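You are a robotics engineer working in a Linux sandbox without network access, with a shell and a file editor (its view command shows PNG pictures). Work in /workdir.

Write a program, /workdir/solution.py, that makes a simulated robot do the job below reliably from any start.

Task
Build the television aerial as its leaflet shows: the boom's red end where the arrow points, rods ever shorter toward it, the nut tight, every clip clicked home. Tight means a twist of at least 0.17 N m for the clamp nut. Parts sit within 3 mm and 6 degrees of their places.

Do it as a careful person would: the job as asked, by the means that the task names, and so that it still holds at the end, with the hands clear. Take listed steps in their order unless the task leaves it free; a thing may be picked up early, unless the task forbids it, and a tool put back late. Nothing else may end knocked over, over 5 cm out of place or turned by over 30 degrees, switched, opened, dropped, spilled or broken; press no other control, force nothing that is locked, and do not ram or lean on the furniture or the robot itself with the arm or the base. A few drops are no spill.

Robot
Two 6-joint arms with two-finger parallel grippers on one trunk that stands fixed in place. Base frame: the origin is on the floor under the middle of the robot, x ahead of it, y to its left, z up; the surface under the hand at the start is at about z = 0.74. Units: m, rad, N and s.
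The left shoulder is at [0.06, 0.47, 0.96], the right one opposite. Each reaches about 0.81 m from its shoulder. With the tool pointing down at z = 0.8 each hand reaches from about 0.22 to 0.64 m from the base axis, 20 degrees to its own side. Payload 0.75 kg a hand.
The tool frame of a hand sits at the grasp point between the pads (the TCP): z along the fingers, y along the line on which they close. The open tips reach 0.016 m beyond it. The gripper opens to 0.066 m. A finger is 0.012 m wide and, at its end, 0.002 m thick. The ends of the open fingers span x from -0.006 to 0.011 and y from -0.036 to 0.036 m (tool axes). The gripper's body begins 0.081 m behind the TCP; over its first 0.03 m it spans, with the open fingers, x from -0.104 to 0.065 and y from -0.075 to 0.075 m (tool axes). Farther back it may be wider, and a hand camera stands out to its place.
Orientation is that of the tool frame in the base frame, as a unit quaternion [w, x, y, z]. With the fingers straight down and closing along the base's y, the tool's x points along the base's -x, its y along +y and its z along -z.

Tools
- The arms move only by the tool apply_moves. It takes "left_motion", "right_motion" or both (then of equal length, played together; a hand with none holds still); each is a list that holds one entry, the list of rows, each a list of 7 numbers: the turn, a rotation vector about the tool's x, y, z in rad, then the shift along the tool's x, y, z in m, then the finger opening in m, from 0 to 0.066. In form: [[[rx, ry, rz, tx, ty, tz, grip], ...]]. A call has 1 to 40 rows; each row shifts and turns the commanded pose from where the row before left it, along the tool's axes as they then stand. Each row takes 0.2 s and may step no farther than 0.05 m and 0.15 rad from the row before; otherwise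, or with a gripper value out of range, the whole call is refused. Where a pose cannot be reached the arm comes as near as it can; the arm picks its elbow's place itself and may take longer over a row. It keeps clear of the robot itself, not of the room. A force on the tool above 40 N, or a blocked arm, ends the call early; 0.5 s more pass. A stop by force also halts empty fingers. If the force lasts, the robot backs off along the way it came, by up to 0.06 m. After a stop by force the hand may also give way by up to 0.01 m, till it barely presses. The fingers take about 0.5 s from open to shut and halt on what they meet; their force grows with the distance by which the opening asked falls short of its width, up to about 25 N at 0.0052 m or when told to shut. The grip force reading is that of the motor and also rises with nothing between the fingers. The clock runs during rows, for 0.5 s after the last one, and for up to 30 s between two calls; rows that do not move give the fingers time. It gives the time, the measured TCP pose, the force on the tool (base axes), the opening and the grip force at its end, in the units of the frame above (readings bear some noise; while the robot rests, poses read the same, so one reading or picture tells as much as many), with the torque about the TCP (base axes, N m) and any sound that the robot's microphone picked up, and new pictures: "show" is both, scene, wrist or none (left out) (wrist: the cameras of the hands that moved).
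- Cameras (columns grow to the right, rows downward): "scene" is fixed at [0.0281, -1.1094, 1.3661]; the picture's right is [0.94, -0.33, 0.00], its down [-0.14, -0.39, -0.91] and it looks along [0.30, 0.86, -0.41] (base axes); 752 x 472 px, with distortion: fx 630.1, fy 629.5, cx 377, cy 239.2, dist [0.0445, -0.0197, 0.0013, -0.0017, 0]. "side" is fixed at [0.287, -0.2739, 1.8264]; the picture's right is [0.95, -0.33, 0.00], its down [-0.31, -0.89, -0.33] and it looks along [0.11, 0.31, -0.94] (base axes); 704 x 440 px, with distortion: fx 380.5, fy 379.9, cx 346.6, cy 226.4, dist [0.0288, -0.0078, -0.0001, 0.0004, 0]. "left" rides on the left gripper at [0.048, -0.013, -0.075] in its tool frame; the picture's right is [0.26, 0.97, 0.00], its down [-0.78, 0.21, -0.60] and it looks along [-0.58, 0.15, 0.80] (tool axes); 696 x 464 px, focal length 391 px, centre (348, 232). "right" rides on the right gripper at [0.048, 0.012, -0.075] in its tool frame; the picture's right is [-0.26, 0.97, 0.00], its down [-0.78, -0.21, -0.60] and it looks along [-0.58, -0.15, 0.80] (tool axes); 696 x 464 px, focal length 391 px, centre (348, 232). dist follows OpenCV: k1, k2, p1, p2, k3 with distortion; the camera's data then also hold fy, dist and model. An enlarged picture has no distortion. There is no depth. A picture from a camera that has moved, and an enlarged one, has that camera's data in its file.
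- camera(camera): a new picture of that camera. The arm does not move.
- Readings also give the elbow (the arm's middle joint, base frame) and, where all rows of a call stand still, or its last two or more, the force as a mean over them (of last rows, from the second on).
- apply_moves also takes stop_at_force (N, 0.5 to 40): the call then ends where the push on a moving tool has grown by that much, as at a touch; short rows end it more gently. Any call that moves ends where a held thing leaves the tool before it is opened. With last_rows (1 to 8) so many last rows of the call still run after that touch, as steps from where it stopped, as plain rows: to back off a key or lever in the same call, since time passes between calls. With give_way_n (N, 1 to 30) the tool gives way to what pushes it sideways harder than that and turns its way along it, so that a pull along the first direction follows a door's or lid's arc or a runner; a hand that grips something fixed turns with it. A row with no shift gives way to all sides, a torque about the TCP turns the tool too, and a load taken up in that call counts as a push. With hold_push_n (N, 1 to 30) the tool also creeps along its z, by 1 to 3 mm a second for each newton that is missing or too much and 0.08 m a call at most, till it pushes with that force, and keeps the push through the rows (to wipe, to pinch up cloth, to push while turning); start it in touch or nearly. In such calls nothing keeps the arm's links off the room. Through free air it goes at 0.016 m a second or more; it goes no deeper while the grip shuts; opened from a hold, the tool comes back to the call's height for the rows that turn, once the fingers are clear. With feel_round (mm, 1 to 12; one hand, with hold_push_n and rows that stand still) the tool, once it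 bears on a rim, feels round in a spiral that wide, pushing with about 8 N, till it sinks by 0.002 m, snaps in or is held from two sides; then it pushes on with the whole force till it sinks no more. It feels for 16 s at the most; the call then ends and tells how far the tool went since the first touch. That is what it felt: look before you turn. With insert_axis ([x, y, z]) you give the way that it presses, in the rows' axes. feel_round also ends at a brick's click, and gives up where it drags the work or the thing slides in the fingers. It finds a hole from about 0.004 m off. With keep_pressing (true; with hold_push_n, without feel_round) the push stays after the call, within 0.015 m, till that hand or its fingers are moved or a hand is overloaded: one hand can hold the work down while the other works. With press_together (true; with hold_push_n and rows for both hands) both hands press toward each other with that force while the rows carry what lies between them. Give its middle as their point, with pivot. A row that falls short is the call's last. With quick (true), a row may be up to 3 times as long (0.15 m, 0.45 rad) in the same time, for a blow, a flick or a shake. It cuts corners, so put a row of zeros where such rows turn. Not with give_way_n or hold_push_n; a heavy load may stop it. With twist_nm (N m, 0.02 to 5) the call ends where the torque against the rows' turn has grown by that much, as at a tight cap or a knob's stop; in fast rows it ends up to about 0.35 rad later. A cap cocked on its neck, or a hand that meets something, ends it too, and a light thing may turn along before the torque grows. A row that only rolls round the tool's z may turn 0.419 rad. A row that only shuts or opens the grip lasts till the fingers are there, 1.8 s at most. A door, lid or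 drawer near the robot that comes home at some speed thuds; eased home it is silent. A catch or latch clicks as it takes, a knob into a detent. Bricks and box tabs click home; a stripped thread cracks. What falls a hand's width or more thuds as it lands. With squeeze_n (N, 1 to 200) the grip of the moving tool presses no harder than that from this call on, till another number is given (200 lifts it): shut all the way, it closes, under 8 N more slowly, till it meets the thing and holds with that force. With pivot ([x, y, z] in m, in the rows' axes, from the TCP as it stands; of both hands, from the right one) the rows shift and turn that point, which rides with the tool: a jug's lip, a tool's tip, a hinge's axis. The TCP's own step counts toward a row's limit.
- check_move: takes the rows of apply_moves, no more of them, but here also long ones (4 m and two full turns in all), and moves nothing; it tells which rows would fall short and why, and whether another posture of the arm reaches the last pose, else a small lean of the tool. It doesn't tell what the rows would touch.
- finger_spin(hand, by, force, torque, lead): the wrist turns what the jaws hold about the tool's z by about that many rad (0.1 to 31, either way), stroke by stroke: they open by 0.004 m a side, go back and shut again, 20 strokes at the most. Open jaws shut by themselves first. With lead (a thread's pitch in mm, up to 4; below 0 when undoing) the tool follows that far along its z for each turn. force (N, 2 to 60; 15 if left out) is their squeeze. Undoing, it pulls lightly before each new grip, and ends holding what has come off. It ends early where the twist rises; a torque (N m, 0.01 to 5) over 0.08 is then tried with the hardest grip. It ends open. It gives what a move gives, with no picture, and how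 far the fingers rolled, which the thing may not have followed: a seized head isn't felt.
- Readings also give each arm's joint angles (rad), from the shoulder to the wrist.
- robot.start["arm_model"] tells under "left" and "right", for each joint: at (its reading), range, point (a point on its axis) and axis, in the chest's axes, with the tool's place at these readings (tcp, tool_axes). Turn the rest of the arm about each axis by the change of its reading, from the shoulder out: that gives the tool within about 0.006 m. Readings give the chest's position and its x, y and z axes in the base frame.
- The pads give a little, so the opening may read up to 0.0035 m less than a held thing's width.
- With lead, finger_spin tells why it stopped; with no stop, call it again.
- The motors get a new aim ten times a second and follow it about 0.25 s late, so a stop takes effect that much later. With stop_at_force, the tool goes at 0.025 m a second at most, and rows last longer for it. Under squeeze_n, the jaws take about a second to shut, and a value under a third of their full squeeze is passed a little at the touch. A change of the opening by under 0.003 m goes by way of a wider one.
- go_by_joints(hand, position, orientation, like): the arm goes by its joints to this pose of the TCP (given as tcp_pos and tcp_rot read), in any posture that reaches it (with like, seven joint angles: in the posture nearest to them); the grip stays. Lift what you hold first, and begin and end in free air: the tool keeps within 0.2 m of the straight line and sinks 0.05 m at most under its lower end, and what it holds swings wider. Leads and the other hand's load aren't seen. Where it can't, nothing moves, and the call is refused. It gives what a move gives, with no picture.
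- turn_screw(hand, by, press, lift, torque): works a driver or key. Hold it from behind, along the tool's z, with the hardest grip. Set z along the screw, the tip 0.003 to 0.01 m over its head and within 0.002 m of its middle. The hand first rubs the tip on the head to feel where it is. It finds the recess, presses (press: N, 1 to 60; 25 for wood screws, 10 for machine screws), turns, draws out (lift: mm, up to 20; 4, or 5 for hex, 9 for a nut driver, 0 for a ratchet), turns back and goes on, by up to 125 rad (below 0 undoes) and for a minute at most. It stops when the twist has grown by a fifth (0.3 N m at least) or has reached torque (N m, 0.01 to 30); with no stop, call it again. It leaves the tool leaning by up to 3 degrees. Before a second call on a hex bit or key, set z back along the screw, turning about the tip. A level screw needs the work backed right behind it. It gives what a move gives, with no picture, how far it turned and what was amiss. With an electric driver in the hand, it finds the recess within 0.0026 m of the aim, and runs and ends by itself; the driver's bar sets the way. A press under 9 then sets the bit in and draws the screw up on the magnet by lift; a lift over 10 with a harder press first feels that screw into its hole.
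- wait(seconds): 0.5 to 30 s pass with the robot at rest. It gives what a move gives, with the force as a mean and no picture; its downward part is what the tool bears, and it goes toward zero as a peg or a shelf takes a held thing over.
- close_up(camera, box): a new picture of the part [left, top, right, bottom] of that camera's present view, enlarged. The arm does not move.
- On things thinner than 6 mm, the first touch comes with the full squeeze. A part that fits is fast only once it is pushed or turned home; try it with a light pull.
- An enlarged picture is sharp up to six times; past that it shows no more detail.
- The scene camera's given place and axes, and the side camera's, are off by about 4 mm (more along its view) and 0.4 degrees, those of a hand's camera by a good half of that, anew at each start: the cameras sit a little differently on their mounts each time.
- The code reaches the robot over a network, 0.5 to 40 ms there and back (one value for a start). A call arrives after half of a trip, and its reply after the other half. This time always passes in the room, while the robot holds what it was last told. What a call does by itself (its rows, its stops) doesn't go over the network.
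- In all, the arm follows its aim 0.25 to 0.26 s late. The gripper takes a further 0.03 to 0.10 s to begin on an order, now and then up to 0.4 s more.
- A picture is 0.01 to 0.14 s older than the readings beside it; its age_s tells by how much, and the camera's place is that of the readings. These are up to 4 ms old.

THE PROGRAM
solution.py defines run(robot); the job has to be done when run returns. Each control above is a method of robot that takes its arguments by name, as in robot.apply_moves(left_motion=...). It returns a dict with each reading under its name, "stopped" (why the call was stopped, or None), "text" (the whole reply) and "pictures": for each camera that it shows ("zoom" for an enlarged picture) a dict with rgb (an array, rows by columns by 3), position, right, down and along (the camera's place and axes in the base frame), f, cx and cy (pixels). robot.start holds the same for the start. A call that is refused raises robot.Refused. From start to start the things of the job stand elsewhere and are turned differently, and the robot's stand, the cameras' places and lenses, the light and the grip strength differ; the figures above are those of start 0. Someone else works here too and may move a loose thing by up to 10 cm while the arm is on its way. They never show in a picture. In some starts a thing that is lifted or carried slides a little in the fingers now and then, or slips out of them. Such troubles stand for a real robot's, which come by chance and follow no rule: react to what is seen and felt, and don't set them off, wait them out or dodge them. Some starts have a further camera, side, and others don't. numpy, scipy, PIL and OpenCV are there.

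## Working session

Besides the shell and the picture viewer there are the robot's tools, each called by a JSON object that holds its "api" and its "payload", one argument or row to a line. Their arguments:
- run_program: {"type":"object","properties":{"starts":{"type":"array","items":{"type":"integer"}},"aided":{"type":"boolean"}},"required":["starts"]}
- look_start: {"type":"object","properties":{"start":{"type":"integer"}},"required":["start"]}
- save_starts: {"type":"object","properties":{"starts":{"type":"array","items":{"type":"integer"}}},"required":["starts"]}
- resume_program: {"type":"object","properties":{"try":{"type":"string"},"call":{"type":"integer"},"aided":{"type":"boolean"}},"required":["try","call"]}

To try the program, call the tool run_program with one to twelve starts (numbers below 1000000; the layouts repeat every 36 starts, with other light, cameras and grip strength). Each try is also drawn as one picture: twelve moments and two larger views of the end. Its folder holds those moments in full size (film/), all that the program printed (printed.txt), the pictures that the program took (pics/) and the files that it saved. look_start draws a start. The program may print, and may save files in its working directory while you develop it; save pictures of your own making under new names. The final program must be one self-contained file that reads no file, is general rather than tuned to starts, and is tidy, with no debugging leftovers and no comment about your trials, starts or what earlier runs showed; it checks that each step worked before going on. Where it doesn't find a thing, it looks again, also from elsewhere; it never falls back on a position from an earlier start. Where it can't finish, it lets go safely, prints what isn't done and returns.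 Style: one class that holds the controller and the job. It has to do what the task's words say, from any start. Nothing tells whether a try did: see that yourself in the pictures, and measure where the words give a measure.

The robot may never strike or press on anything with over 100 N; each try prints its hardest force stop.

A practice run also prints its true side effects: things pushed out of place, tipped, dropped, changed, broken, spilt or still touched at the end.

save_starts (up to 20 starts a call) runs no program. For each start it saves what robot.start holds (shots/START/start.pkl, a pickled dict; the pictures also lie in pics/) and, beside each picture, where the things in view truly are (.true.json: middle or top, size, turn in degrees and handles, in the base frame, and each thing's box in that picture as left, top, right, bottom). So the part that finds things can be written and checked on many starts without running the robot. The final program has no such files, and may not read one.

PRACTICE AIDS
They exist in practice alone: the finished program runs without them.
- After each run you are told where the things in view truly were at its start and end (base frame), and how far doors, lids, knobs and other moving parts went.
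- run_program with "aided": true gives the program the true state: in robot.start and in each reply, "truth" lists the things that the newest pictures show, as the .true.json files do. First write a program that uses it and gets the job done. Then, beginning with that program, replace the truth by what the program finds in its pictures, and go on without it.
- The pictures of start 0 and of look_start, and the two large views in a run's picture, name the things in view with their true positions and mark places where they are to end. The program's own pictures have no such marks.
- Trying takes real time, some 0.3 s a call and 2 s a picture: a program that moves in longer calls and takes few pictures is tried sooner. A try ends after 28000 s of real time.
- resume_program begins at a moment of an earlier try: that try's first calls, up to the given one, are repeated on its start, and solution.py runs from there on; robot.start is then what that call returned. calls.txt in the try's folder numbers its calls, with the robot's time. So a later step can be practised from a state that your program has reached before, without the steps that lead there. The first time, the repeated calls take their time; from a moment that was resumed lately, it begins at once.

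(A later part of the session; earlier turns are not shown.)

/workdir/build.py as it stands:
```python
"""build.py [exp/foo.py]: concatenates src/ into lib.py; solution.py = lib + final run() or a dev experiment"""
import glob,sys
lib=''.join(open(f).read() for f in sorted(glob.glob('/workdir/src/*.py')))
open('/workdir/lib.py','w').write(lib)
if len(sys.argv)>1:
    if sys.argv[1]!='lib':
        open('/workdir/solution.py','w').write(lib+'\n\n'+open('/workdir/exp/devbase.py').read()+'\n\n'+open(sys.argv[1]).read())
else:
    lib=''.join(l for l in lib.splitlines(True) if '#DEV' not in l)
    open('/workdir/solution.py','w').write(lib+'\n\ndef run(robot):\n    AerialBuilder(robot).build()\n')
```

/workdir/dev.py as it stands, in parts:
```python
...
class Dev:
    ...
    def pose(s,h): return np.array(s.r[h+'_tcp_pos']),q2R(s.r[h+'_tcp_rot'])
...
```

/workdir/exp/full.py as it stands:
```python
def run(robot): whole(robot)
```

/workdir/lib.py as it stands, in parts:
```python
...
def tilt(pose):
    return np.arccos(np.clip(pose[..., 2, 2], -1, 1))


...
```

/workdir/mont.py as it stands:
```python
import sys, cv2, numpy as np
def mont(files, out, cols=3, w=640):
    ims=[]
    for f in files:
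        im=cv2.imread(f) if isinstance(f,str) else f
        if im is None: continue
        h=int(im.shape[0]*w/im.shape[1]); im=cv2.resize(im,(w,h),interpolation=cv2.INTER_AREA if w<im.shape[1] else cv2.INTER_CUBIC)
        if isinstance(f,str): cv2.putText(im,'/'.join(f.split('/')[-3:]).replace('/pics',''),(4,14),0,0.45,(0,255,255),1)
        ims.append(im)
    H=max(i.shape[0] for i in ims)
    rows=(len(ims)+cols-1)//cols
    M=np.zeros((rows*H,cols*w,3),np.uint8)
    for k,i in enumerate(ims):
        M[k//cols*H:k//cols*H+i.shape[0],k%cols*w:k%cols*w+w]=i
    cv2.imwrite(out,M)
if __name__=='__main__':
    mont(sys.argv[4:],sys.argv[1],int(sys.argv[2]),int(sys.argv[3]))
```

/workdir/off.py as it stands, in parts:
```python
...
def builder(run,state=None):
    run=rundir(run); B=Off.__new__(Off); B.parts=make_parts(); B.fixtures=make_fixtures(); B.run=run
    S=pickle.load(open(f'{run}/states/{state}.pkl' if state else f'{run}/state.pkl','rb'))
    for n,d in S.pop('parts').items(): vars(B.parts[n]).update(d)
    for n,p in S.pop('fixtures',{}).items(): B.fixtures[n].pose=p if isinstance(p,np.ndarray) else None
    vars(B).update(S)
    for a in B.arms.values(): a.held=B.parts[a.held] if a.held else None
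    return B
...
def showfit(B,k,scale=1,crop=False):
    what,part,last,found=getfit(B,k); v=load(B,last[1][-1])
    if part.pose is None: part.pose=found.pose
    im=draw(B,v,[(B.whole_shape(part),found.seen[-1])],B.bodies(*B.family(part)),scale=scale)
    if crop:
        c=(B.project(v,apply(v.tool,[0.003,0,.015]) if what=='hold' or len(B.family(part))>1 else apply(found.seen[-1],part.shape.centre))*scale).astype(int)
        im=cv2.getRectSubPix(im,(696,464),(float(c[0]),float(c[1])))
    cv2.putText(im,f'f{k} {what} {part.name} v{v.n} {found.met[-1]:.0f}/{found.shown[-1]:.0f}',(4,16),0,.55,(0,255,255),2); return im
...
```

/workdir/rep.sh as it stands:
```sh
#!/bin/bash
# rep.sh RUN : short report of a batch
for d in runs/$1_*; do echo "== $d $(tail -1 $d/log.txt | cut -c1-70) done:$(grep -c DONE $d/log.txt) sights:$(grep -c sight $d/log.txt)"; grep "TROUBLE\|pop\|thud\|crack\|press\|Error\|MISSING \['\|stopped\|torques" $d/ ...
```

View /workdir/tmp/m.png

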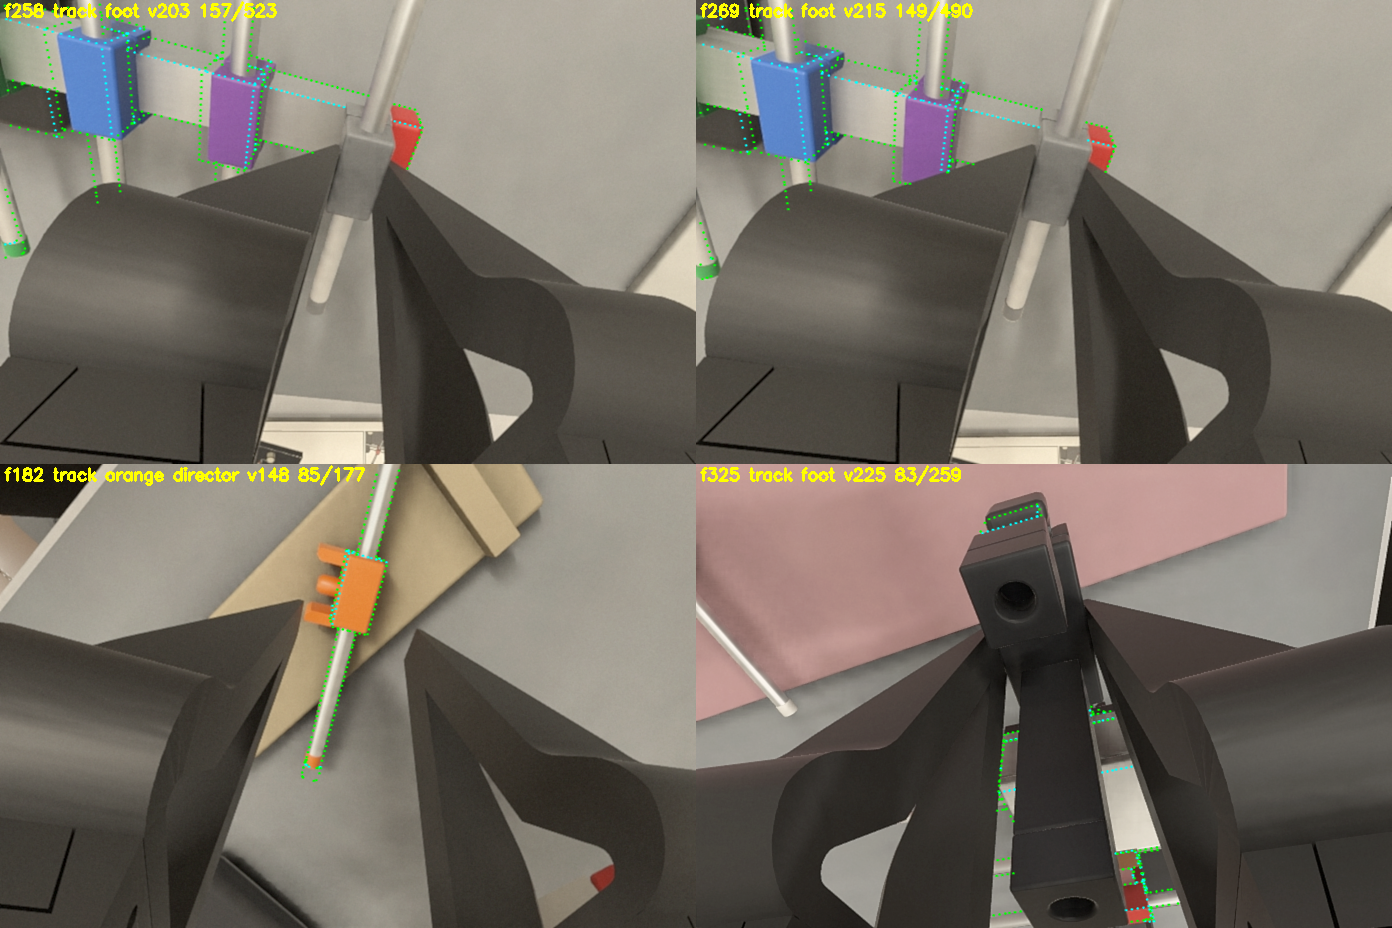

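```bash
cd /workdir; python3 build.py exp/full.py
```

```text
(no output)
```

{"api": "run_program", "payload": {
  "starts": [36,37,38,39,49,53,41,51]
}}

```text
start 36: the program ran to its end; ended at 1026 s after 527 calls; force stops 0; side effects: none; picture: runs/048_start36/film.png
truly, at the start (base frame, m): aerial foot middle [0.565, 0.042, 0.784], turned 86.0 degrees; aerial boom middle [0.315, 0.055, 0.763], turned -88.0 degrees; washer middle [0.335, -0.278, 0.757], turned -90.0 degrees; balun board middle [0.313, -0.242, 0.756], turned -56.0 degrees; clamp nut middle [0.491, -0.288, 0.756], turned 9.0 degrees; gain knob middle [0.298, -0.356, 0.756], turned 52.0 degrees; brown director middle [0.512, 0.383, 0.758], turned 14.0 degrees; red director middle [0.377, 0.239, 0.75], turned 0.0 degrees; orange director middle [0.712, 0.349, 0.75], turned 117.0 degrees; yellow director middle [0.336, 0.475, 0.758], turned 174.0 degrees; green director middle [0.454, 0.423, 0.758], turned 10.0 degrees; blue director middle [0.676, 0.458, 0.75], turned 78.0 degrees; purple director middle [0.378, 0.398, 0.758], turned 0.0 degrees; grey director middle [0.585, 0.237, 0.75], turned -8.0 degrees; folded dipole middle [0.581, -0.12, 0.75], turned 85.0 degrees; dipole cover middle [0.368, -0.367, 0.758], turned -60.0 degrees
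truly, at the end (base frame, m): aerial foot middle [0.418, -0.074, 0.784], turned 80.0 degrees; aerial boom middle [0.418, -0.071, 0.807], turned 80.0 degrees; balun board middle [0.394, -0.209, 0.827], turned -100.0 degrees; clamp nut middle [0.418, -0.074, 0.824], turned -48.0 degrees; gain knob middle [0.457, -0.081, 0.773], turned 154.0 degrees; brown director middle [0.402, -0.165, 0.817], turned 80.0 degrees; red director middle [0.41, -0.12, 0.817], turned -100.0 degrees; orange director middle [0.425, -0.033, 0.817], turned 80.0 degrees; yellow director middle [0.431, 0.0, 0.817], turned -100.0 degrees; green director middle [0.436, 0.032, 0.817], turned -100.0 degrees; blue director middle [0.442, 0.065, 0.817], turned 80.0 degrees; purple director middle [0.448, 0.097, 0.817], turned -100.0 degrees; grey director middle [0.453, 0.13, 0.817], turned 80.0 degrees; folded dipole middle [0.394, -0.21, 0.816], turned 80.0 degrees; dipole cover middle [0.394, -0.21, 0.83], turned -100.0 degrees; reflector bracket middle [0.384, -0.266, 0.842], turned 80.0 degrees
Trouble: the arm was stopped: stopped in row 9 (right hand): the held thing left the tool; the commanded pose is now the measured one
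The aerial is built.
troubles 1

start 37: the program ran to its end; ended at 1243 s after 702 calls; force stops 0; side effects: none; picture: runs/048_start37/film.png
truly, at the start (base frame, m): aerial foot middle [0.458, 0.05, 0.784], turned -158.0 degrees; aerial boom middle [0.269, 0.067, 0.763], turned -91.0 degrees; washer middle [0.285, -0.278, 0.757], turned -90.0 degrees; balun board middle [0.384, -0.179, 0.754], turned -161.0 degrees; clamp nut middle [0.534, -0.146, 0.748], turned 114.0 degrees; gain knob middle [0.335, -0.178, 0.752], turned -166.0 degrees; brown director middle [0.664, 0.417, 0.75], turned -150.0 degrees; red director middle [0.449, 0.204, 0.75], turned -90.0 degrees; orange director middle [0.456, 0.29, 0.75], turned -111.0 degrees; yellow director middle [0.377, 0.238, 0.75], turned 90.0 degrees; green director middle [0.413, 0.411, 0.758], turned -73.0 degrees; blue director middle [0.289, 0.484, 0.754], turned 100.0 degrees; purple director middle [0.32, 0.471, 0.758], turned 9.0 degrees; grey director middle [0.43, 0.495, 0.75], turned -86.0 degrees; folded dipole middle [0.45, -0.278, 0.758], turned 0.0 degrees; dipole cover middle [0.455, -0.1, 0.75], turned 46.0 degrees
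truly, at the end (base frame, m): aerial foot middle [0.39, -0.052, 0.784], turned 83.0 degrees; aerial boom middle [0.39, -0.049, 0.807], turned 83.0 degrees; balun board middle [0.373, -0.188, 0.827], turned 83.0 degrees; clamp nut middle [0.39, -0.052, 0.824], turned 96.0 degrees; gain knob middle [0.43, -0.057, 0.773], turned 120.0 degrees; brown director middle [0.378, -0.143, 0.817], turned 83.0 degrees; red director middle [0.384, -0.099, 0.817], turned -97.0 degrees; orange director middle [0.395, -0.01, 0.817], turned 83.0 degrees; yellow director middle [0.399, 0.022, 0.817], turned -97.0 degrees; green director middle [0.403, 0.055, 0.817], turned 83.0 degrees; blue director middle [0.407, 0.088, 0.817], turned -97.0 degrees; purple director middle [0.411, 0.121, 0.817], turned -97.0 degrees; grey director middle [0.415, 0.153, 0.817], turned -97.0 degrees; folded dipole middle [0.373, -0.189, 0.816], turned -97.0 degrees; dipole cover middle [0.373, -0.189, 0.83], turned -98.0 degrees; reflector bracket middle [0.366, -0.246, 0.842], turned 83.0 degrees
Trouble: the foot is not where it was
The aerial is built.
troubles 1

start 38: the program ran to its end; ended at 1056 s after 568 calls; force stops 0; side effects: none; picture: runs/048_start38/film.png
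truly, at the start (base frame, m): aerial foot middle [0.505, 0.04, 0.784], turned -90.0 degrees; aerial boom middle [0.31, -0.094, 0.763], turned -95.0 degrees; washer middle [0.335, -0.328, 0.757], turned -90.0 degrees; balun board middle [0.373, -0.448, 0.748], turned 138.0 degrees; clamp nut middle [0.37, -0.182, 0.748], turned 10.0 degrees; gain knob middle [0.495, -0.442, 0.748], turned 120.0 degrees; brown director middle [0.475, 0.217, 0.75], turned 84.0 degrees; red director middle [0.363, 0.382, 0.758], turned 167.0 degrees; orange director middle [0.6, 0.348, 0.758], turned 0.0 degrees; yellow director middle [0.32, 0.348, 0.758], turned 0.0 degrees; green director middle [0.601, 0.189, 0.75], turned -9.0 degrees; blue director middle [0.657, 0.236, 0.75], turned 165.0 degrees; purple director middle [0.41, 0.11, 0.75], turned 166.0 degrees; grey director middle [0.282, 0.258, 0.75], turned -3.0 degrees; folded dipole middle [0.485, -0.188, 0.75], turned -160.0 degrees; dipole cover middle [0.315, -0.397, 0.758], turned 11.0 degrees
truly, at the end (base frame, m): aerial foot middle [0.424, -0.091, 0.784], turned 89.0 degrees; aerial boom middle [0.424, -0.088, 0.807], turned 90.0 degrees; washer middle [0.424, -0.091, 0.816], turned 170.0 degrees; balun board middle [0.422, -0.229, 0.827], turned 90.0 degrees; clamp nut middle [0.424, -0.091, 0.824], turned 169.0 degrees; gain knob middle [0.464, -0.091, 0.773], turned 10.0 degrees; brown director middle [0.423, -0.183, 0.817], turned 90.0 degrees; red director middle [0.423, -0.138, 0.817], turned -91.0 degrees; orange director middle [0.424, -0.049, 0.817], turned 89.0 degrees; yellow director middle [0.424, -0.016, 0.817], turned -90.0 degrees; green director middle [0.424, 0.017, 0.817], turned 90.0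 degrees; blue director middle [0.425, 0.05, 0.817], turned 90.0 degrees; purple director middle [0.425, 0.083, 0.817], turned 90.0 degrees; grey director middle [0.425, 0.116, 0.817], turned 90.0 degrees; folded dipole middle [0.423, -0.229, 0.816], turned 90.0 degrees; dipole cover middle [0.423, -0.229, 0.83], turned -91.0 degrees
The aerial is built.
troubles 0

start 39: the program ran to its end; ended at 1034 s after 530 calls; force stops 0; side effects: none; picture: runs/048_start39/film.png
truly, at the start (base frame, m): aerial foot middle [0.487, -0.081, 0.784], turned -86.0 degrees; aerial boom middle [0.378, -0.038, 0.752], turned 90.0 degrees; washer middle [0.285, -0.428, 0.757], turned -90.0 degrees; balun board middle [0.481, -0.265, 0.748], turned 34.0 degrees; clamp nut middle [0.563, -0.297, 0.748], turned -33.0 degrees; gain knob middle [0.401, -0.474, 0.756], turned 10.0 degrees; brown director middle [0.468, 0.259, 0.758], turned -2.0 degrees; red director middle [0.348, 0.264, 0.758], turned -2.0 degrees; orange director middle [0.556, 0.12, 0.75], turned -4.0 degrees; yellow director middle [0.268, 0.267, 0.758], turned -2.0 degrees; green director middle [0.554, 0.324, 0.758], turned 93.0 degrees; blue director middle [0.623, 0.012, 0.75], turned 161.0 degrees; purple director middle [0.308, 0.265, 0.758], turned -2.0 degrees; grey director middle [0.464, 0.083, 0.75], turned 24.0 degrees; folded dipole middle [0.45, -0.428, 0.758], turned 0.0 degrees; dipole cover middle [0.372, -0.544, 0.755], turned 53.0 degrees
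truly, at the end (base frame, m): aerial foot middle [0.414, -0.091, 0.784], turned 89.0 degrees; aerial boom middle [0.414, -0.088, 0.807], turned 89.0 degrees; balun board middle [0.412, -0.229, 0.827], turned -91.0 degrees; clamp nut middle [0.414, -0.091, 0.824], turned 35.0 degrees; gain knob middle [0.454, -0.091, 0.773], turned -147.0 degrees; brown director middle [0.412, -0.183, 0.817], turned -91.0 degrees; red director middle [0.413, -0.138, 0.817], turned -91.0 degrees; orange director middle [0.414, -0.049, 0.817], turned 90.0 degrees; yellow director middle [0.415, -0.016, 0.817], turned 90.0 degrees; green director middle [0.415, 0.017, 0.817], turned 90.0 degrees; blue director middle [0.416, 0.05, 0.817], turned -91.0 degrees; purple director middle [0.416, 0.083, 0.817], turned -91.0 degrees; grey director middle [0.417, 0.116, 0.817], turned 89.0 degrees; folded dipole middle [0.412, -0.229, 0.816], turned 89.0 degrees; dipole cover middle [0.412, -0.229, 0.83], turned 89.0 degrees; reflector bracket middle [0.411, -0.286, 0.842], turned 89.0 degrees
The aerial is built.
troubles 0

start 49: the program ran to its end; ended at 1100 s after 597 calls; force stops 0; side effects: none; picture: runs/048_start49/film.png
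truly, at the start (base frame, m): aerial foot middle [0.546, 0.005, 0.784], turned 136.0 degrees; aerial boom middle [0.33, -0.043, 0.763], turned -90.0 degrees; washer middle [0.335, -0.378, 0.757], turned -90.0 degrees; balun board middle [0.288, -0.339, 0.754], turned 178.0 degrees; clamp nut middle [0.397, -0.247, 0.748], turned 99.0 degrees; gain knob middle [0.612, -0.499, 0.748], turned -167.0 degrees; brown director middle [0.569, 0.157, 0.75], turned -95.0 degrees; red director middle [0.4, 0.298, 0.758], turned 0.0 degrees; orange director middle [0.565, 0.36, 0.758], turned 61.0 degrees; yellow director middle [0.32, 0.298, 0.758], turned 0.0 degrees; green director middle [0.48, 0.298, 0.758], turned 0.0 degrees; blue director middle [0.709, 0.211, 0.75], turned -76.0 degrees; purple director middle [0.364, 0.235, 0.758], turned -8.0 degrees; grey director middle [0.44, 0.298, 0.758], turned 0.0 degrees; folded dipole middle [0.524, -0.35, 0.758], turned 175.0 degrees; dipole cover middle [0.325, -0.496, 0.75], turned -176.0 degrees
truly, at the end (base frame, m): aerial foot middle [0.427, -0.103, 0.784], turned 89.0 degrees; aerial boom middle [0.427, -0.1, 0.807], turned 89.0 degrees; balun board middle [0.424, -0.24, 0.827], turned -91.0 degrees; clamp nut middle [0.427, -0.103, 0.824], turned -72.0 degrees; gain knob middle [0.467, -0.104, 0.773], turned -129.0 degrees; brown director middle [0.426, -0.195, 0.817], turned -91.0 degrees; red director middle [0.427, -0.15, 0.817], turned 89.0 degrees; orange director middle [0.428, -0.061, 0.817], turned -91.0 degrees; yellow director middle [0.429, -0.028, 0.817], turned -91.0 degrees; green director middle [0.429, 0.005, 0.817], turned 89.0 degrees; blue director middle [0.43, 0.038, 0.817], turned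 -91.0 degrees; purple director middle [0.43, 0.071, 0.817], turned -91.0 degrees; grey director middle [0.431, 0.104, 0.817], turned -91.0 degrees; folded dipole middle [0.425, -0.241, 0.816], turned 89.0 degrees; dipole cover middle [0.425, -0.241, 0.83], turned -91.0 degrees; reflector bracket middle [0.424, -0.298, 0.842], turned 89.0 degrees
The aerial is built.
troubles 0

start 53: the program ran to its end; ended at 1586 s after 685 calls; force stops 0; side effects: none; picture: runs/048_start53/film.png
truly, at the start (base frame, m): aerial foot middle [0.546, 0.051, 0.784], turned 92.0 degrees; aerial boom middle [0.339, 0.001, 0.763], turned 95.0 degrees; washer middle [0.332, -0.334, 0.757], turned -94.0 degrees; balun board middle [0.323, -0.399, 0.756], turned 33.0 degrees; clamp nut middle [0.405, -0.142, 0.748], turned -45.0 degrees; gain knob middle [0.296, -0.339, 0.756], turned 80.0 degrees; brown director middle [0.598, 0.195, 0.75], turned -75.0 degrees; red director middle [0.413, 0.358, 0.758], turned 1.0 degrees; orange director middle [0.57, 0.375, 0.758], turned -179.0 degrees; yellow director middle [0.348, 0.416, 0.758], turned 12.0 degrees; green director middle [0.456, 0.41, 0.758], turned -174.0 degrees; blue director middle [0.697, 0.39, 0.75], turned -53.0 degrees; purple director middle [0.407, 0.185, 0.75], turned 9.0 degrees; grey director middle [0.33, 0.291, 0.758], turned 45.0 degrees; folded dipole middle [0.513, -0.272, 0.758], turned 178.0 degrees; dipole cover middle [0.592, -0.178, 0.75], turned 25.0 degrees
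truly, at the end (base frame, m): aerial foot middle [0.426, -0.095, 0.784], turned 90.0 degrees; aerial boom middle [0.426, -0.092, 0.807], turned 91.0 degrees; washer middle [0.425, -0.095, 0.816], turned 163.0 degrees; balun board middle [0.427, -0.233, 0.827], turned -89.0 degrees; clamp nut middle [0.426, -0.095, 0.824], turned 19.0 degrees; gain knob middle [0.466, -0.095, 0.773], turned -72.0 degrees; brown director middle [0.427, -0.187, 0.817], turned -89.0 degrees; red director middle [0.426, -0.142, 0.817], turned 91.0 degrees; orange director middle [0.426, -0.053, 0.817], turned 91.0 degrees; yellow director middle [0.425, -0.02, 0.817], turned -90.0 degrees; green director middle [0.425, 0.013, 0.817], turned 91.0 degrees; blue director middle [0.425, 0.046, 0.817], turned -89.0 degrees; purple director middle [0.424, 0.079, 0.817], turned 90.0 degrees; grey director middle [0.424, 0.112, 0.817], turned -89.0 degrees; folded dipole middle [0.427, -0.233, 0.816], turned 90.0 degrees; dipole cover middle [0.427, -0.233, 0.83], turned -90.0 degrees
Trouble: the bracket is not where it was
Trouble: no arm can get at the bracket
Trouble: no arm can get at the bracket
Trouble: no arm can get at the bracket
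Trouble: no arm can get at the bracket
Trouble: no arm can get at the bracket
Trouble: no arm can get at the bracket
Trouble: no arm can get at the bracket
Trouble: no arm can get at the bracket
Trouble: no arm can get at the bracket
Not done: fitting the bracket, fitting the low reflector, fitting the high reflector
troubles 10

start 41: the program ran to its end; ended at 2214 s after 838 calls; force stops 0; side effects: aerial bracket on the floor; picture: runs/048_start41/film.png
truly, at the start (base frame, m): aerial foot middle [0.519, 0.008, 0.784], turned -85.0 degrees; aerial boom middle [0.317, -0.001, 0.763], turned -86.0 degrees; washer middle [0.335, -0.328, 0.757], turned -90.0 degrees; balun board middle [0.503, -0.38, 0.756], turned -137.0 degrees; clamp nut middle [0.373, -0.436, 0.75], turned -3.0 degrees; gain knob middle [0.401, -0.054, 0.748], turned -62.0 degrees; brown director middle [0.52, 0.348, 0.758], turned 0.0 degrees; red director middle [0.4, 0.348, 0.758], turned 0.0 degrees; orange director middle [0.702, 0.391, 0.75], turned 156.0 degrees; yellow director middle [0.356, 0.317, 0.758], turned -174.0 degrees; green director middle [0.48, 0.348, 0.758], turned 0.0 degrees; blue director middle [0.612, 0.226, 0.75], turned 101.0 degrees; purple director middle [0.458, 0.208, 0.75], turned 106.0 degrees; grey director middle [0.44, 0.348, 0.758], turned 0.0 degrees; folded dipole middle [0.598, -0.156, 0.75], turned 77.0 degrees; dipole cover middle [0.413, -0.181, 0.75], turned 116.0 degrees
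truly, at the end (base frame, m): aerial foot middle [0.442, -0.103, 0.784], turned 77.0 degrees; aerial boom middle [0.443, -0.1, 0.807], turned 77.0 degrees; balun board middle [0.498, -0.381, 0.756], turned -136.0 degrees; clamp nut middle [0.442, -0.103, 0.824], turned 123.0 degrees; gain knob middle [0.481, -0.112, 0.773], turned 156.0 degrees; brown director middle [0.422, -0.192, 0.817], turned -103.0 degrees; red director middle [0.432, -0.148, 0.817], turned 77.0 degrees; orange director middle [0.452, -0.062, 0.817], turned -103.0 degrees; yellow director middle [0.46, -0.03, 0.817], turned 77.0 degrees; green director middle [0.467, 0.003, 0.817], turned 77.0 degrees; blue director middle [0.475, 0.035, 0.817], turned 77.0 degrees; purple director middle [0.482, 0.067, 0.817], turned -103.0 degrees; grey director middle [0.49, 0.099, 0.817], turned -103.0 degrees; folded dipole middle [0.29, -0.23, 0.754], turned 123.0 degrees; dipole cover middle [0.418, -0.368, 0.758], turned 148.0 degrees; reflector bracket middle [0.121, -0.325, 0.01], turned 154.0 degrees
Trouble: the purple director is not where it was
Trouble: the arm was stopped: stopped in row 7 (right hand): the held thing left the tool; the commanded pose is now the measured one
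Trouble: the arm was stopped: stopped in row 20 (right hand): the held thing left the tool; the commanded pose is now the measured one
Trouble: the dipole is not where it was
Trouble: the dipole is not where it was
Trouble: the dipole is not where it was
Trouble: the dipole is not where it was
Trouble: the dipole is nowhere to be seen
Trouble: the dipole is nowhere to be seen
Trouble: the dipole is nowhere to be seen
Trouble: the dipole is not where it was
Trouble: the dipole is nowhere to be seen
Trouble: the dipole is not where it was
Not done: fitting the dipole, fitting the balun, fitting the cover, fitting the bracket, fitting the low reflector, fitting the high reflector
troubles 13

start 51: the program ran to its end; ended at 1111 s after 580 calls; force stops 0; side effects: none; picture: runs/048_start51/film.png
truly, at the start (base frame, m): aerial foot middle [0.546, -0.011, 0.784], turned -69.0 degrees; aerial boom middle [0.368, -0.024, 0.751], turned 88.0 degrees; washer middle [0.341, -0.335, 0.757], turned -89.0 degrees; balun board middle [0.379, -0.313, 0.756], turned -14.0 degrees; clamp nut middle [0.413, 0.004, 0.748], turned 24.0 degrees; gain knob middle [0.578, -0.191, 0.748], turned -169.0 degrees; brown director middle [0.362, 0.446, 0.75], turned -90.0 degrees; red director middle [0.4, 0.348, 0.758], turned 0.0 degrees; orange director middle [0.692, 0.242, 0.75], turned -86.0 degrees; yellow director middle [0.32, 0.348, 0.758], turned 0.0 degrees; green director middle [0.371, 0.351, 0.758], turned 179.0 degrees; blue director middle [0.695, 0.326, 0.75], turned 125.0 degrees; purple director middle [0.509, 0.368, 0.758], turned -1.0 degrees; grey director middle [0.463, 0.205, 0.75], turned -93.0 degrees; folded dipole middle [0.518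, -0.345, 0.758], turned 3.0 degrees; dipole cover middle [0.397, -0.42, 0.758], turned 39.0 degrees
truly, at the end (base frame, m): aerial foot middle [0.433, -0.144, 0.784], turned 89.0 degrees; aerial boom middle [0.434, -0.141, 0.807], turned 89.0 degrees; balun board middle [0.432, -0.281, 0.827], turned -90.0 degrees; clamp nut middle [0.433, -0.144, 0.824], turned -157.0 degrees; gain knob middle [0.473, -0.145, 0.773], turned -31.0 degrees; brown director middle [0.433, -0.236, 0.817], turned 90.0 degrees; red director middle [0.433, -0.191, 0.817], turned -91.0 degrees; orange director middle [0.434, -0.102, 0.817], turned 90.0 degrees; yellow director middle [0.435, -0.069, 0.817], turned 89.0 degrees; green director middle [0.435, -0.036, 0.817], turned 90.0 degrees; blue director middle [0.435, -0.003, 0.817], turned 89.0 degrees; purple director middle [0.436, 0.03, 0.817], turned 89.0 degrees; grey director middle [0.436, 0.063, 0.817], turned -90.0 degrees; folded dipole middle [0.432, -0.282, 0.816], turned 89.0 degrees; dipole cover middle [0.432, -0.282, 0.83], turned -91.0 degrees; reflector bracket middle [0.431, -0.339, 0.842], turned 90.0 degrees
The aerial is built.
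troubles 0
```

```bash
cd /workdir; ./rep.sh 048 7; grep -n "shift\|seat \|TROUBLE\|find\|ROBOT" runs/048_start53/log.txt | grep -v snap | sed -n '19,80p' | cut -c1-150 | grep -i "bracket\|shift\|TROUBLE" | head -20
```

```text
== runs/048_start36 [1026.0 c528] SAVED end real 1534 cpu 91 MB 491 done:18 sights:73
[88.8 c23]    ROBOT ['heard: thud', 'stopped in row 9 (right hand): the held thing left the tool; the commanded pose is now the measured one']
[88.8 c23] TROUBLE the arm was stopped: stopped in row 9 (right hand): the held thing left the tool; the commanded pose is now the measured one
[526.0 c225] torques [35.  26.1 32.1 34.  33.1 34.  43.  47.2] 0.383
== runs/048_start37 [1243.3 c703] SAVED end real 1817 cpu 125 MB 512 done:18 sights:110
[530.4 c253] torques [ 5.9 16.  15.1 11.9  9.9 13.9 13.9 20.  18.9 16.9 14.9 26.1 31.  30.1 27.  24.9 27.9 26.9 34.1 28.9 33.  29.9 36.1 30.9 34.1 40.
[1096.0 c618] TROUBLE the foot is not where it was
== runs/048_start38 [1056.2 c569] SAVED end real 1527 cpu 85 MB 502 done:18 sights:71
[544.6 c247] torques [17.3 23.3 21.3 26.9 30.9 26.2 26.2 33.  27.3 38.  42.8 32.3 42.7] 0.366
== runs/048_start39 [1034.0 c531] SAVED end real 1442 cpu 84 MB 496 done:18 sights:69
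[529.7 c235] torques [23.9 18.1 22.2 28.7 26.1 24.2 29.  31.1 28.  29.  33.1 36.  34.  35.  32.2 43.7] 0.362
== runs/048_start41 [2214.3 c839] SAVED end real 3165 cpu 380 MB 537 done:12 sights:53
[81.6 c18] TROUBLE the purple director is not where it was
[215.4 c70]    ROBOT ['stopped in row 7 (right hand): the held thing left the tool; the commanded pose is now the measured one']
[215.4 c70] TROUBLE the arm was stopped: stopped in row 7 (right hand): the held thing left the tool; the commanded pose is now the measured one
[356.4 c143]    ROBOT ['heard: thud', 'stopped in row 20 (right hand): the held thing left the tool; the commanded pose is now the measured one']
[356.4 c143] TROUBLE the arm was stopped: stopped in row 20 (right hand): the held thing left the tool; the commanded pose is now the measured one
[720.7 c310] torques [27.  30.1 26.1 32.1 33.1 32.1 29.1 30.  33.  30.  28.2 35.9 32.9 31.8 30.8 24.8 27.9 23.9 27.9 26.9 25.9 18.9 16.9 22.9 25.9 31.
[1097.5 c522] TROUBLE the dipole is not where it was
== runs/048_start49 [1099.5 c598] SAVED end real 1619 cpu 84 MB 485 done:18 sights:87
[496.5 c229] torques [21.2 17.9 16.9 12.9 11.9 -9.1 13.9 23.9 28.9 26.  25.  29.9 31.2 34.9 33.  33.  35.  31.  36.9 33.  35.9 40.  38.9] 0.37
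== runs/048_start51 [1110.7 c581] SAVED end real 1632 cpu 87 MB 521 done:18 sights:73
[547.5 c250] torques [ 3.8 10.1 16.9 28.  34.9 26.  34.  37.1 26.2 39.1 37.1 36.8 28.2 38.1 37.8 37.1 32.3 41.1] 0.373
== runs/048_start53 [1586.1 c686] SAVED end real 2264 cpu 273 MB 494 done:15 sights:81
[488.2 c227] torques [ 8.  13.1 18.1 21.1 25.  24.  27.  33.  25.  31.  31.  29.9 33.9 34.  33.  35.9 37.  32.9 35.9 36.8 36.9 36.8 33.8] 0.36
[968.4 c522] TROUBLE the bracket is not where it was
[983.9 c527] TROUBLE no arm can get at the bracket
[1056.2 c548] TROUBLE no arm can get at the bracket
[1137.0 c570] TROUBLE no arm can get at the bracket
[1218.7 c592] TROUBLE no arm can get at the bracket
[1247.1 c598] TROUBLE no arm can get at the bracket
28:[40.2 c15] shift nut right 0.72 [ 298.4 -153.7  740.4] -153
39:[99.8 c29] shift foot left 6.57 [435.  -90.  740.4] 90
207:[493.1 c231] shift red director left 1.16 [332.2  -5.4 748.4] -3.38
276:[585.2 c292] shift brown director left 2.27 [330.7 -30.4 748.4] -3.38
317:[656.8 c331] shift orange director left 1.47 [333.6  19.6 748.4] -3.38
556:[959.7 c521] seat bracket right 1.15 [  0.2 -12.2 -99.3]
559:[968.4 c522] TROUBLE the bracket is not where it was
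561:[983.9 c527]  f295 find bracket v [204, 207] 0.54 of 260 [0.]
562:[983.9 c527] TROUBLE no arm can get at the bracket
564:[1056.2 c548]  f296 find bracket v [228, 232] 0.41 of 50 [0.]
565:[1056.2 c548] TROUBLE no arm can get at the bracket
567:[1137.0 c570]  f297 find bracket v [261, 265] 0.45 of 53 [0.]
568:[1137.0 c570] TROUBLE no arm can get at the bracket
570:[1218.7 c592]  f298 find bracket v [294, 290] 0.44 of 188 [0.]
571:[1218.7 c592] TROUBLE no arm can get at the bracket
573:[1247.1 c598]  f299 find bracket v [308, 311] 0.46 of 197 [0.]
574:[1247.1 c598] TROUBLE no arm can get at the bracket
576:[1269.0 c603]  f300 find bracket v [313, 316] 0.45 of 195 [0.]
577:[1269.0 c603] TROUBLE no arm can get at the bracket
579:[1401.3 c640]  f301 find bracket v [367, 361] 0.51 of 196 [0.]
```

```bash
cd /workdir; n=$(grep -n "seat dipole" runs/048_start41/log.txt | head -1 | cut -d: -f1); sed -n "$((n-1)),$((n+75))p" runs/048_start41/log.txt | grep -v "SAVED\|settle" | cut -c1-170
```

```text
[1089.5 c520] seat dipole right 0.342 [  2.5  13.  -99.1]
[1097.5 c522]  f244 track dipole v [194] 0.01 of 584 [ -4.6   1.8   0.4  -1.9   1.7 -23.3]
[1097.5 c522]  f245 track dipole v [194] 0.01 of 591 [ -3.9   1.1   0.4  -3.9   2.8 -39.5]
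[1097.5 c522] TROUBLE the dipole is not where it was
[1111.3 c527]  f246 find dipole v [196, 199] 0.42 of 365 [0.]
[1111.3 c527] seat dipole right 0.437 [  2.5  13.  -99.1]
[1121.5 c528]  f247 track dipole v [200] 0.35 of 560 [  0.7   0.7  -2.2  23.2 -32.5  -6.3]
[1122.9 c529]  f248 track dipole v [200, 201] 0.28 of 661 [  0.2   0.7  -0.2  22.4 -35.4  -4.2]
[1122.9 c529]  f249 track dipole v [201] 0.29 of 665 [  0.3   0.4   0.5   1.5 -23.5   2.2]
[1122.9 c529] TROUBLE the dipole is not where it was
[1241.2 c566]  f250 find dipole v [250, 254] 0.41 of 236 [0.]
[1241.2 c566] seat dipole right 0.238 [ -3.3 -12.5 -99.2]
[1256.9 c568]  f251 track dipole v [263] 0.29 of 583 [ -0.1   1.6   2.3 101.8  27.3  -6.7]
[1256.9 c568]  f252 track dipole v [263] 0.30 of 584 [ -0.2   1.7   2.5 102.8  36.3  -9.3]
[1256.9 c568] TROUBLE the dipole is not where it was
[1375.9 c605]  f253 find dipole v [312, 316] 0.41 of 240 [0.]
[1375.9 c605] seat dipole right 0.235 [ -3.3 -12.5 -99.2]
[1392.4 c607]  f254 track dipole v [325] 0.30 of 579 [  0.6   0.8   1.8  87.8  28.9 -10.6]
[1392.4 c607]  f255 track dipole v [325] 0.30 of 579 [ 0.6  0.9  1.9 99.3 27.7 -8.5]
[1392.4 c607] TROUBLE the dipole is not where it was
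[1513.5 c644] TROUBLE the dipole is nowhere to be seen
[1644.5 c682] TROUBLE the dipole is nowhere to be seen
[1778.1 c720] TROUBLE the dipole is nowhere to be seen
[1908.3 c758]  f256 find dipole v [557, 561] 0.42 of 241 [0.]
[1908.3 c758] seat dipole right 0.243 [ -3.3 -12.5 -99.2]
[1926.4 c760]  f257 track dipole v [570] 0.30 of 578 [ 0.8  1.6  2.4 98.9 29.6 -4.4]
[1926.4 c760]  f258 track dipole v [570] 0.31 of 585 [  0.9   1.6   2.2 100.7  17.6  -0.2]
[1926.4 c760] TROUBLE the dipole is not where it was
[2049.9 c797] TROUBLE the dipole is nowhere to be seen
[2189.9 c835]  f259 find dipole v [680, 684] 0.42 of 237 [0.]
[2189.9 c835] seat dipole right 0.244 [ -3.3 -12.5 -99.2]
[2210.0 c837]  f260 track dipole v [693] 0.31 of 583 [ 0.2  1.8  2.8 95.6 25.3 -4.3]
[2210.0 c837]  f261 track dipole v [693] 0.31 of 583 [ 0.2  1.8  2.9 95.9 22.5 -3.4]
[2210.0 c837] TROUBLE the dipole is not where it was
```

```bash
cd /workdir; export OMP_NUM_THREADS=1; python3 - <<'E'
from off import *
B=builder('048_start41'); ims=[showfit(B,248),showfit(B,251)]
B=builder('048_start53'); ims+=[showfit(B,295), f'{B.run}/views/203.png']
mont(ims,'tmp/m.png',2,696)
B=builder('048_start53',527); p=B.parts['bracket']; print(p.pose.round(3), B.parts['foot'].pose[:3,3])
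E
grep -n "shift\|seat \|TROUBLE\|ROBOT\|find" runs/048_start41/log.txt | sed -n '19,45p' | cut -c1-150
```

```text
[[-1.   -0.   -0.01  0.38]
 [-0.01  0.19  0.98 -0.28]
 [-0.    0.98 -0.19  0.76]
 [ 0.    0.    0.    1.  ]] [ 0.43 -0.1   0.74]
25:[40.7 c15]  f21 find grey director v [2, 0] 0.56 of 46 [0.]
28:[40.7 c15] shift purple director left 1.33 [585.5 376.5 747.3] 4.55
32:[81.6 c18] TROUBLE the purple director is not where it was
34:[96.6 c23]  f25 find purple director v [34, 32] 0.58 of 62 [0.]
35:[96.6 c23] shift cover right 0.385 [ 418.7 -364.   747.3] 155
46:[130.9 c37] shift knob right 1.92 [ 435.7 -262.3  747.3] 94.6
56:[164.5 c50] shift dipole right 3.31 [ 336.  -270.3  747.3] -55.5
66:[191.2 c62] shift foot right 27.5 [ 480.  -113.8  739.3] 45
74:[215.4 c70]    ROBOT ['stopped in row 7 (right hand): the held thing left the tool; the commanded pose is now the measured one']
75:[215.4 c70] TROUBLE the arm was stopped: stopped in row 7 (right hand): the held thing left the tool; the commanded pose is now the measured one
77:[233.9 c78]  f43 find foot v [55, 56] 0.69 of 421 [0.]
78:[233.9 c78] shift foot right 5.82 [ 440.  -100.   739.3] 85
91:[272.1 c91] seat knob right 1.07 [  -0.6    0.3 -100. ]
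108:[297.9 c105]    ROBOT ['heard: snap']
113:[302.8 c109] seat boom right 0.956 [  -0.2    0.1 -100. ]
149:[339.0 c136] seat washer right 1.8 [  -0.    0. -100.]
157:[356.4 c143]    ROBOT ['heard: thud', 'stopped in row 20 (right hand): the held thing left the tool; the commanded pose is now the measured one']
158:[356.4 c143] TROUBLE the arm was stopped: stopped in row 20 (right hand): the held thing left the tool; the commanded pose is now the measured one
160:[375.6 c151]  f82 find washer v [86, 82] 0.88 of 32 [0.]
161:[375.6 c151] seat washer right 4.33 [  -0.    0. -100.]
187:[419.0 c172] seat nut right 8.65 [ -7.6  60.3 -79.4]
235:[660.5 c253]    ROBOT ['stopped in row 5 (right hand): the torque grew by the amount asked; the commanded pose is now the measured one']
249:[725.3 c314] shift red director left 0.754 [314.2   3.8 747.3] 4.55
259:[754.0 c327] seat red director right 0.477 [  -0.3    0.3 -100. ]
283:[786.7 c346]    ROBOT ['heard: snap']
288:[791.7 c350] shift brown director left 0.727 [314.2   3.8 747.3] 4.55
300:[821.8 c365] seat brown director right 0.45 [  -0.4    0.2 -100. ]
```

View /workdir/tmp/m.png

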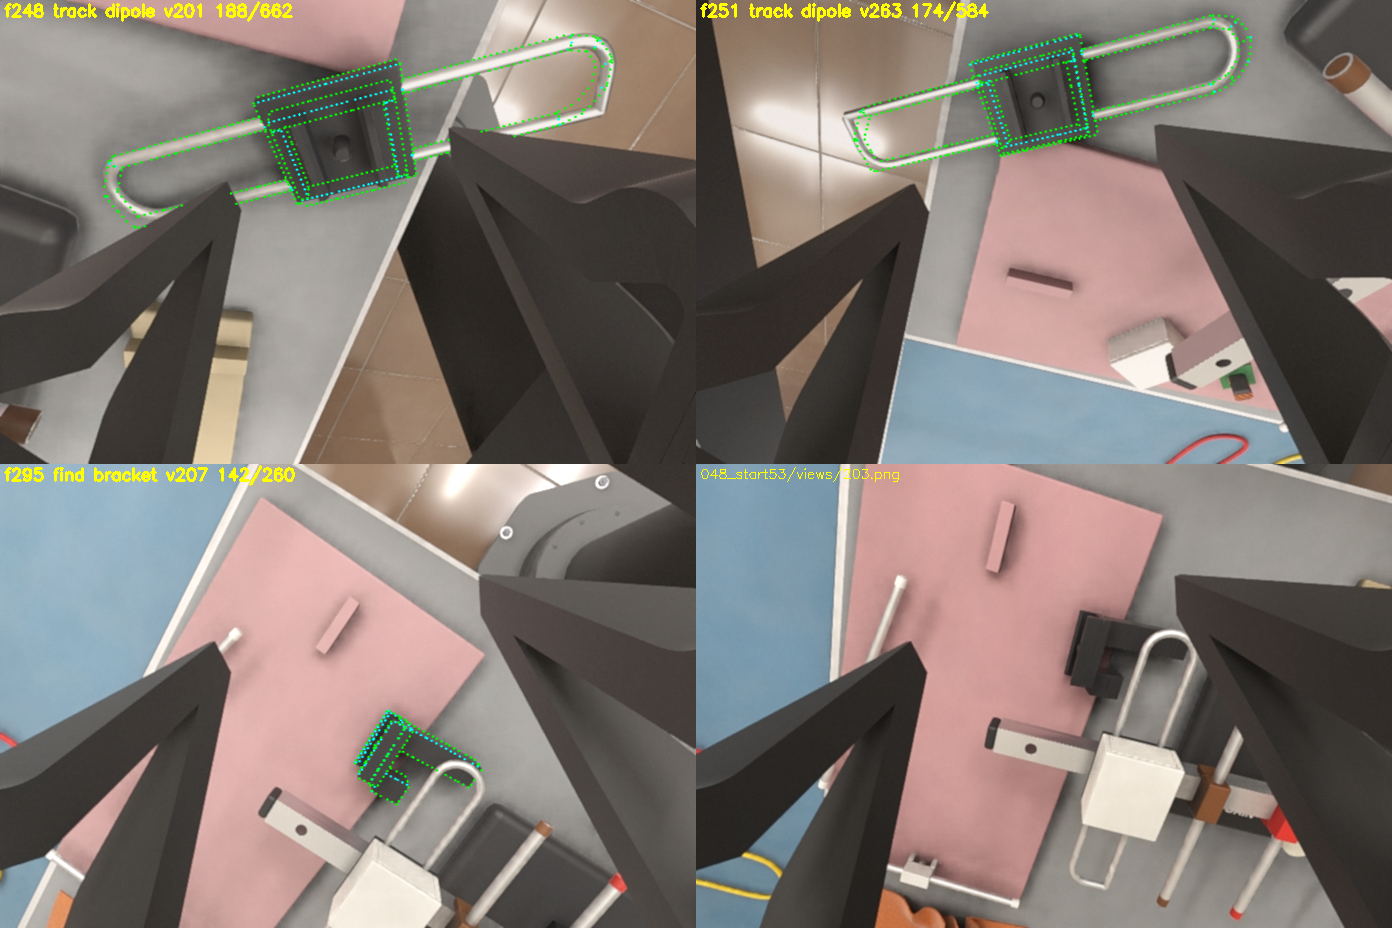

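```bash
cd /workdir; export OMP_NUM_THREADS=1; grep -n "thud" runs/048_start41/log.txt | cut -c1-120; sed -n 56,78p runs/048_start41/log.txt | grep -v SAVED | cut -c1-150; python3 - <<'E'
from off import *
B=builder('048_start41',15)
for n in ('bracket','dipole','low reflector','high reflector'): print(n,B.parts[n].pose[:3,3]*1e3, tilt(B.parts[n].pose))
fs=sorted(glob.glob(B.run+'/film/*.png')); print(fs)
mont([cv2.resize(cv2.imread(f)[90:330,140:560],None,fx=1.5,fy=1.5) for f in fs[1:10]],'tmp/m.png',3,600)
E
```

```text
157:[356.4 c143]    ROBOT ['heard: thud', 'stopped in row 20 (right hand): the held thing left the tool; the commanded p
[164.5 c50] shift dipole right 3.31 [ 336.  -270.3  747.3] -55.5
[169.2 c51]  f36 track dipole v [45] 0.57 of 552 [ 0.1 -0.1  0.5  1.8  0.1  2.1]
[170.8 c52]  f37 track dipole v [45, 46] 0.59 of 707 [ 0.1 -0.1 -0.1  2.6  3.4 -3.7]
[172.9 c53]    settle [ 0.5 -1.  -1.  -1.7  3.2 -3.1] 0
[174.0 c54] gripped dipole 42 43 21.9
[174.0 c54]    off [-1.1  0.4  0.8  1.7 -2.6  3.5]
[175.6 c55]  f38 hold dipole v [47] 0.60 of 771 [ 0.5  0.2 -0.3 -1.3  6.5  3.1]
[185.0 c57]  f39 hold dipole v [48] 0.56 of 780 [-0.4  0.   0.2 10.1 -5.2  4.1]
[191.2 c62]  f40 track dipole v [49] 0.56 of 561 [-0.3  0.   1.6  1.9 -1.6 -3.2]
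[191.2 c62] shift foot right 27.5 [ 480.  -113.8  739.3] 45
[197.0 c63]  f41 track foot v [50] 0.63 of 557 [-0.2 -0.1 -0.3 -0.6  2.9  0.3]
[198.7 c64]  f42 track foot v [50, 51] 0.67 of 676 [ 0.2 -0.3  0.5  0.5 -1.8  0.8]
[200.7 c65]    settle [-1.8 -0.7 -0.7 -2.4  3.1 -2.3] -1
[202.3 c66]    settle [ 1.1 -0.   2.1 -1.2 -0.6  3.6] -2
[203.7 c67]    settle [-0.2 -0.9 -1.7 -3.   2.   1.7] -0.7
[204.8 c68] gripped foot 31.9 32 22.1
[204.8 c68]    off [-1.2  0.7  1.2 -2.3 -0.5 -1.7]
[215.4 c70]    ROBOT ['stopped in row 7 (right hand): the held thing left the tool; the commanded pose is now the measured one']
[215.4 c70] TROUBLE the arm was stopped: stopped in row 7 (right hand): the held thing left the tool; the commanded pose is now the measured one
[233.9 c78]  f43 find foot v [55, 56] 0.69 of 421 [0.]
[233.9 c78] shift foot right 5.82 [ 440.  -100.   739.3] 85
bracket [ 324.52 -376.28  746.66] 0.0035445100731182127
dipole [ 596.69 -152.57  738.22] 0.0009481901235912064
low reflector [ 561.8  -324.97  746.22] 0.0015445848648646724
high reflector [ 603.76 -324.85  746.38] 0.0007435019196413389
['/workdir/runs/048_start41/film/00_0s.png', '/workdir/runs/048_start41/film/01_73s.png', '/workdir/runs/048_start41/film/02_124s.png', '/workdir/runs/048_start41/film/03_226s.png', '/workdir/runs/048_start41/film/04_358s.png', '/workdir/runs/048_start41/film/05_518s.png', '/workdir/runs/048_start41/film/06_810s.png', '/workdir/runs/048_start41/film/07_1051s.png', '/workdir/runs/048_start41/film/08_1296s.png', '/workdir/runs/048_start41/film/09_1608s.png', '/workdir/runs/048_start41/film/10_1885s.png', '/workdir/runs/048_start41/film/11_2214s.png']
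```

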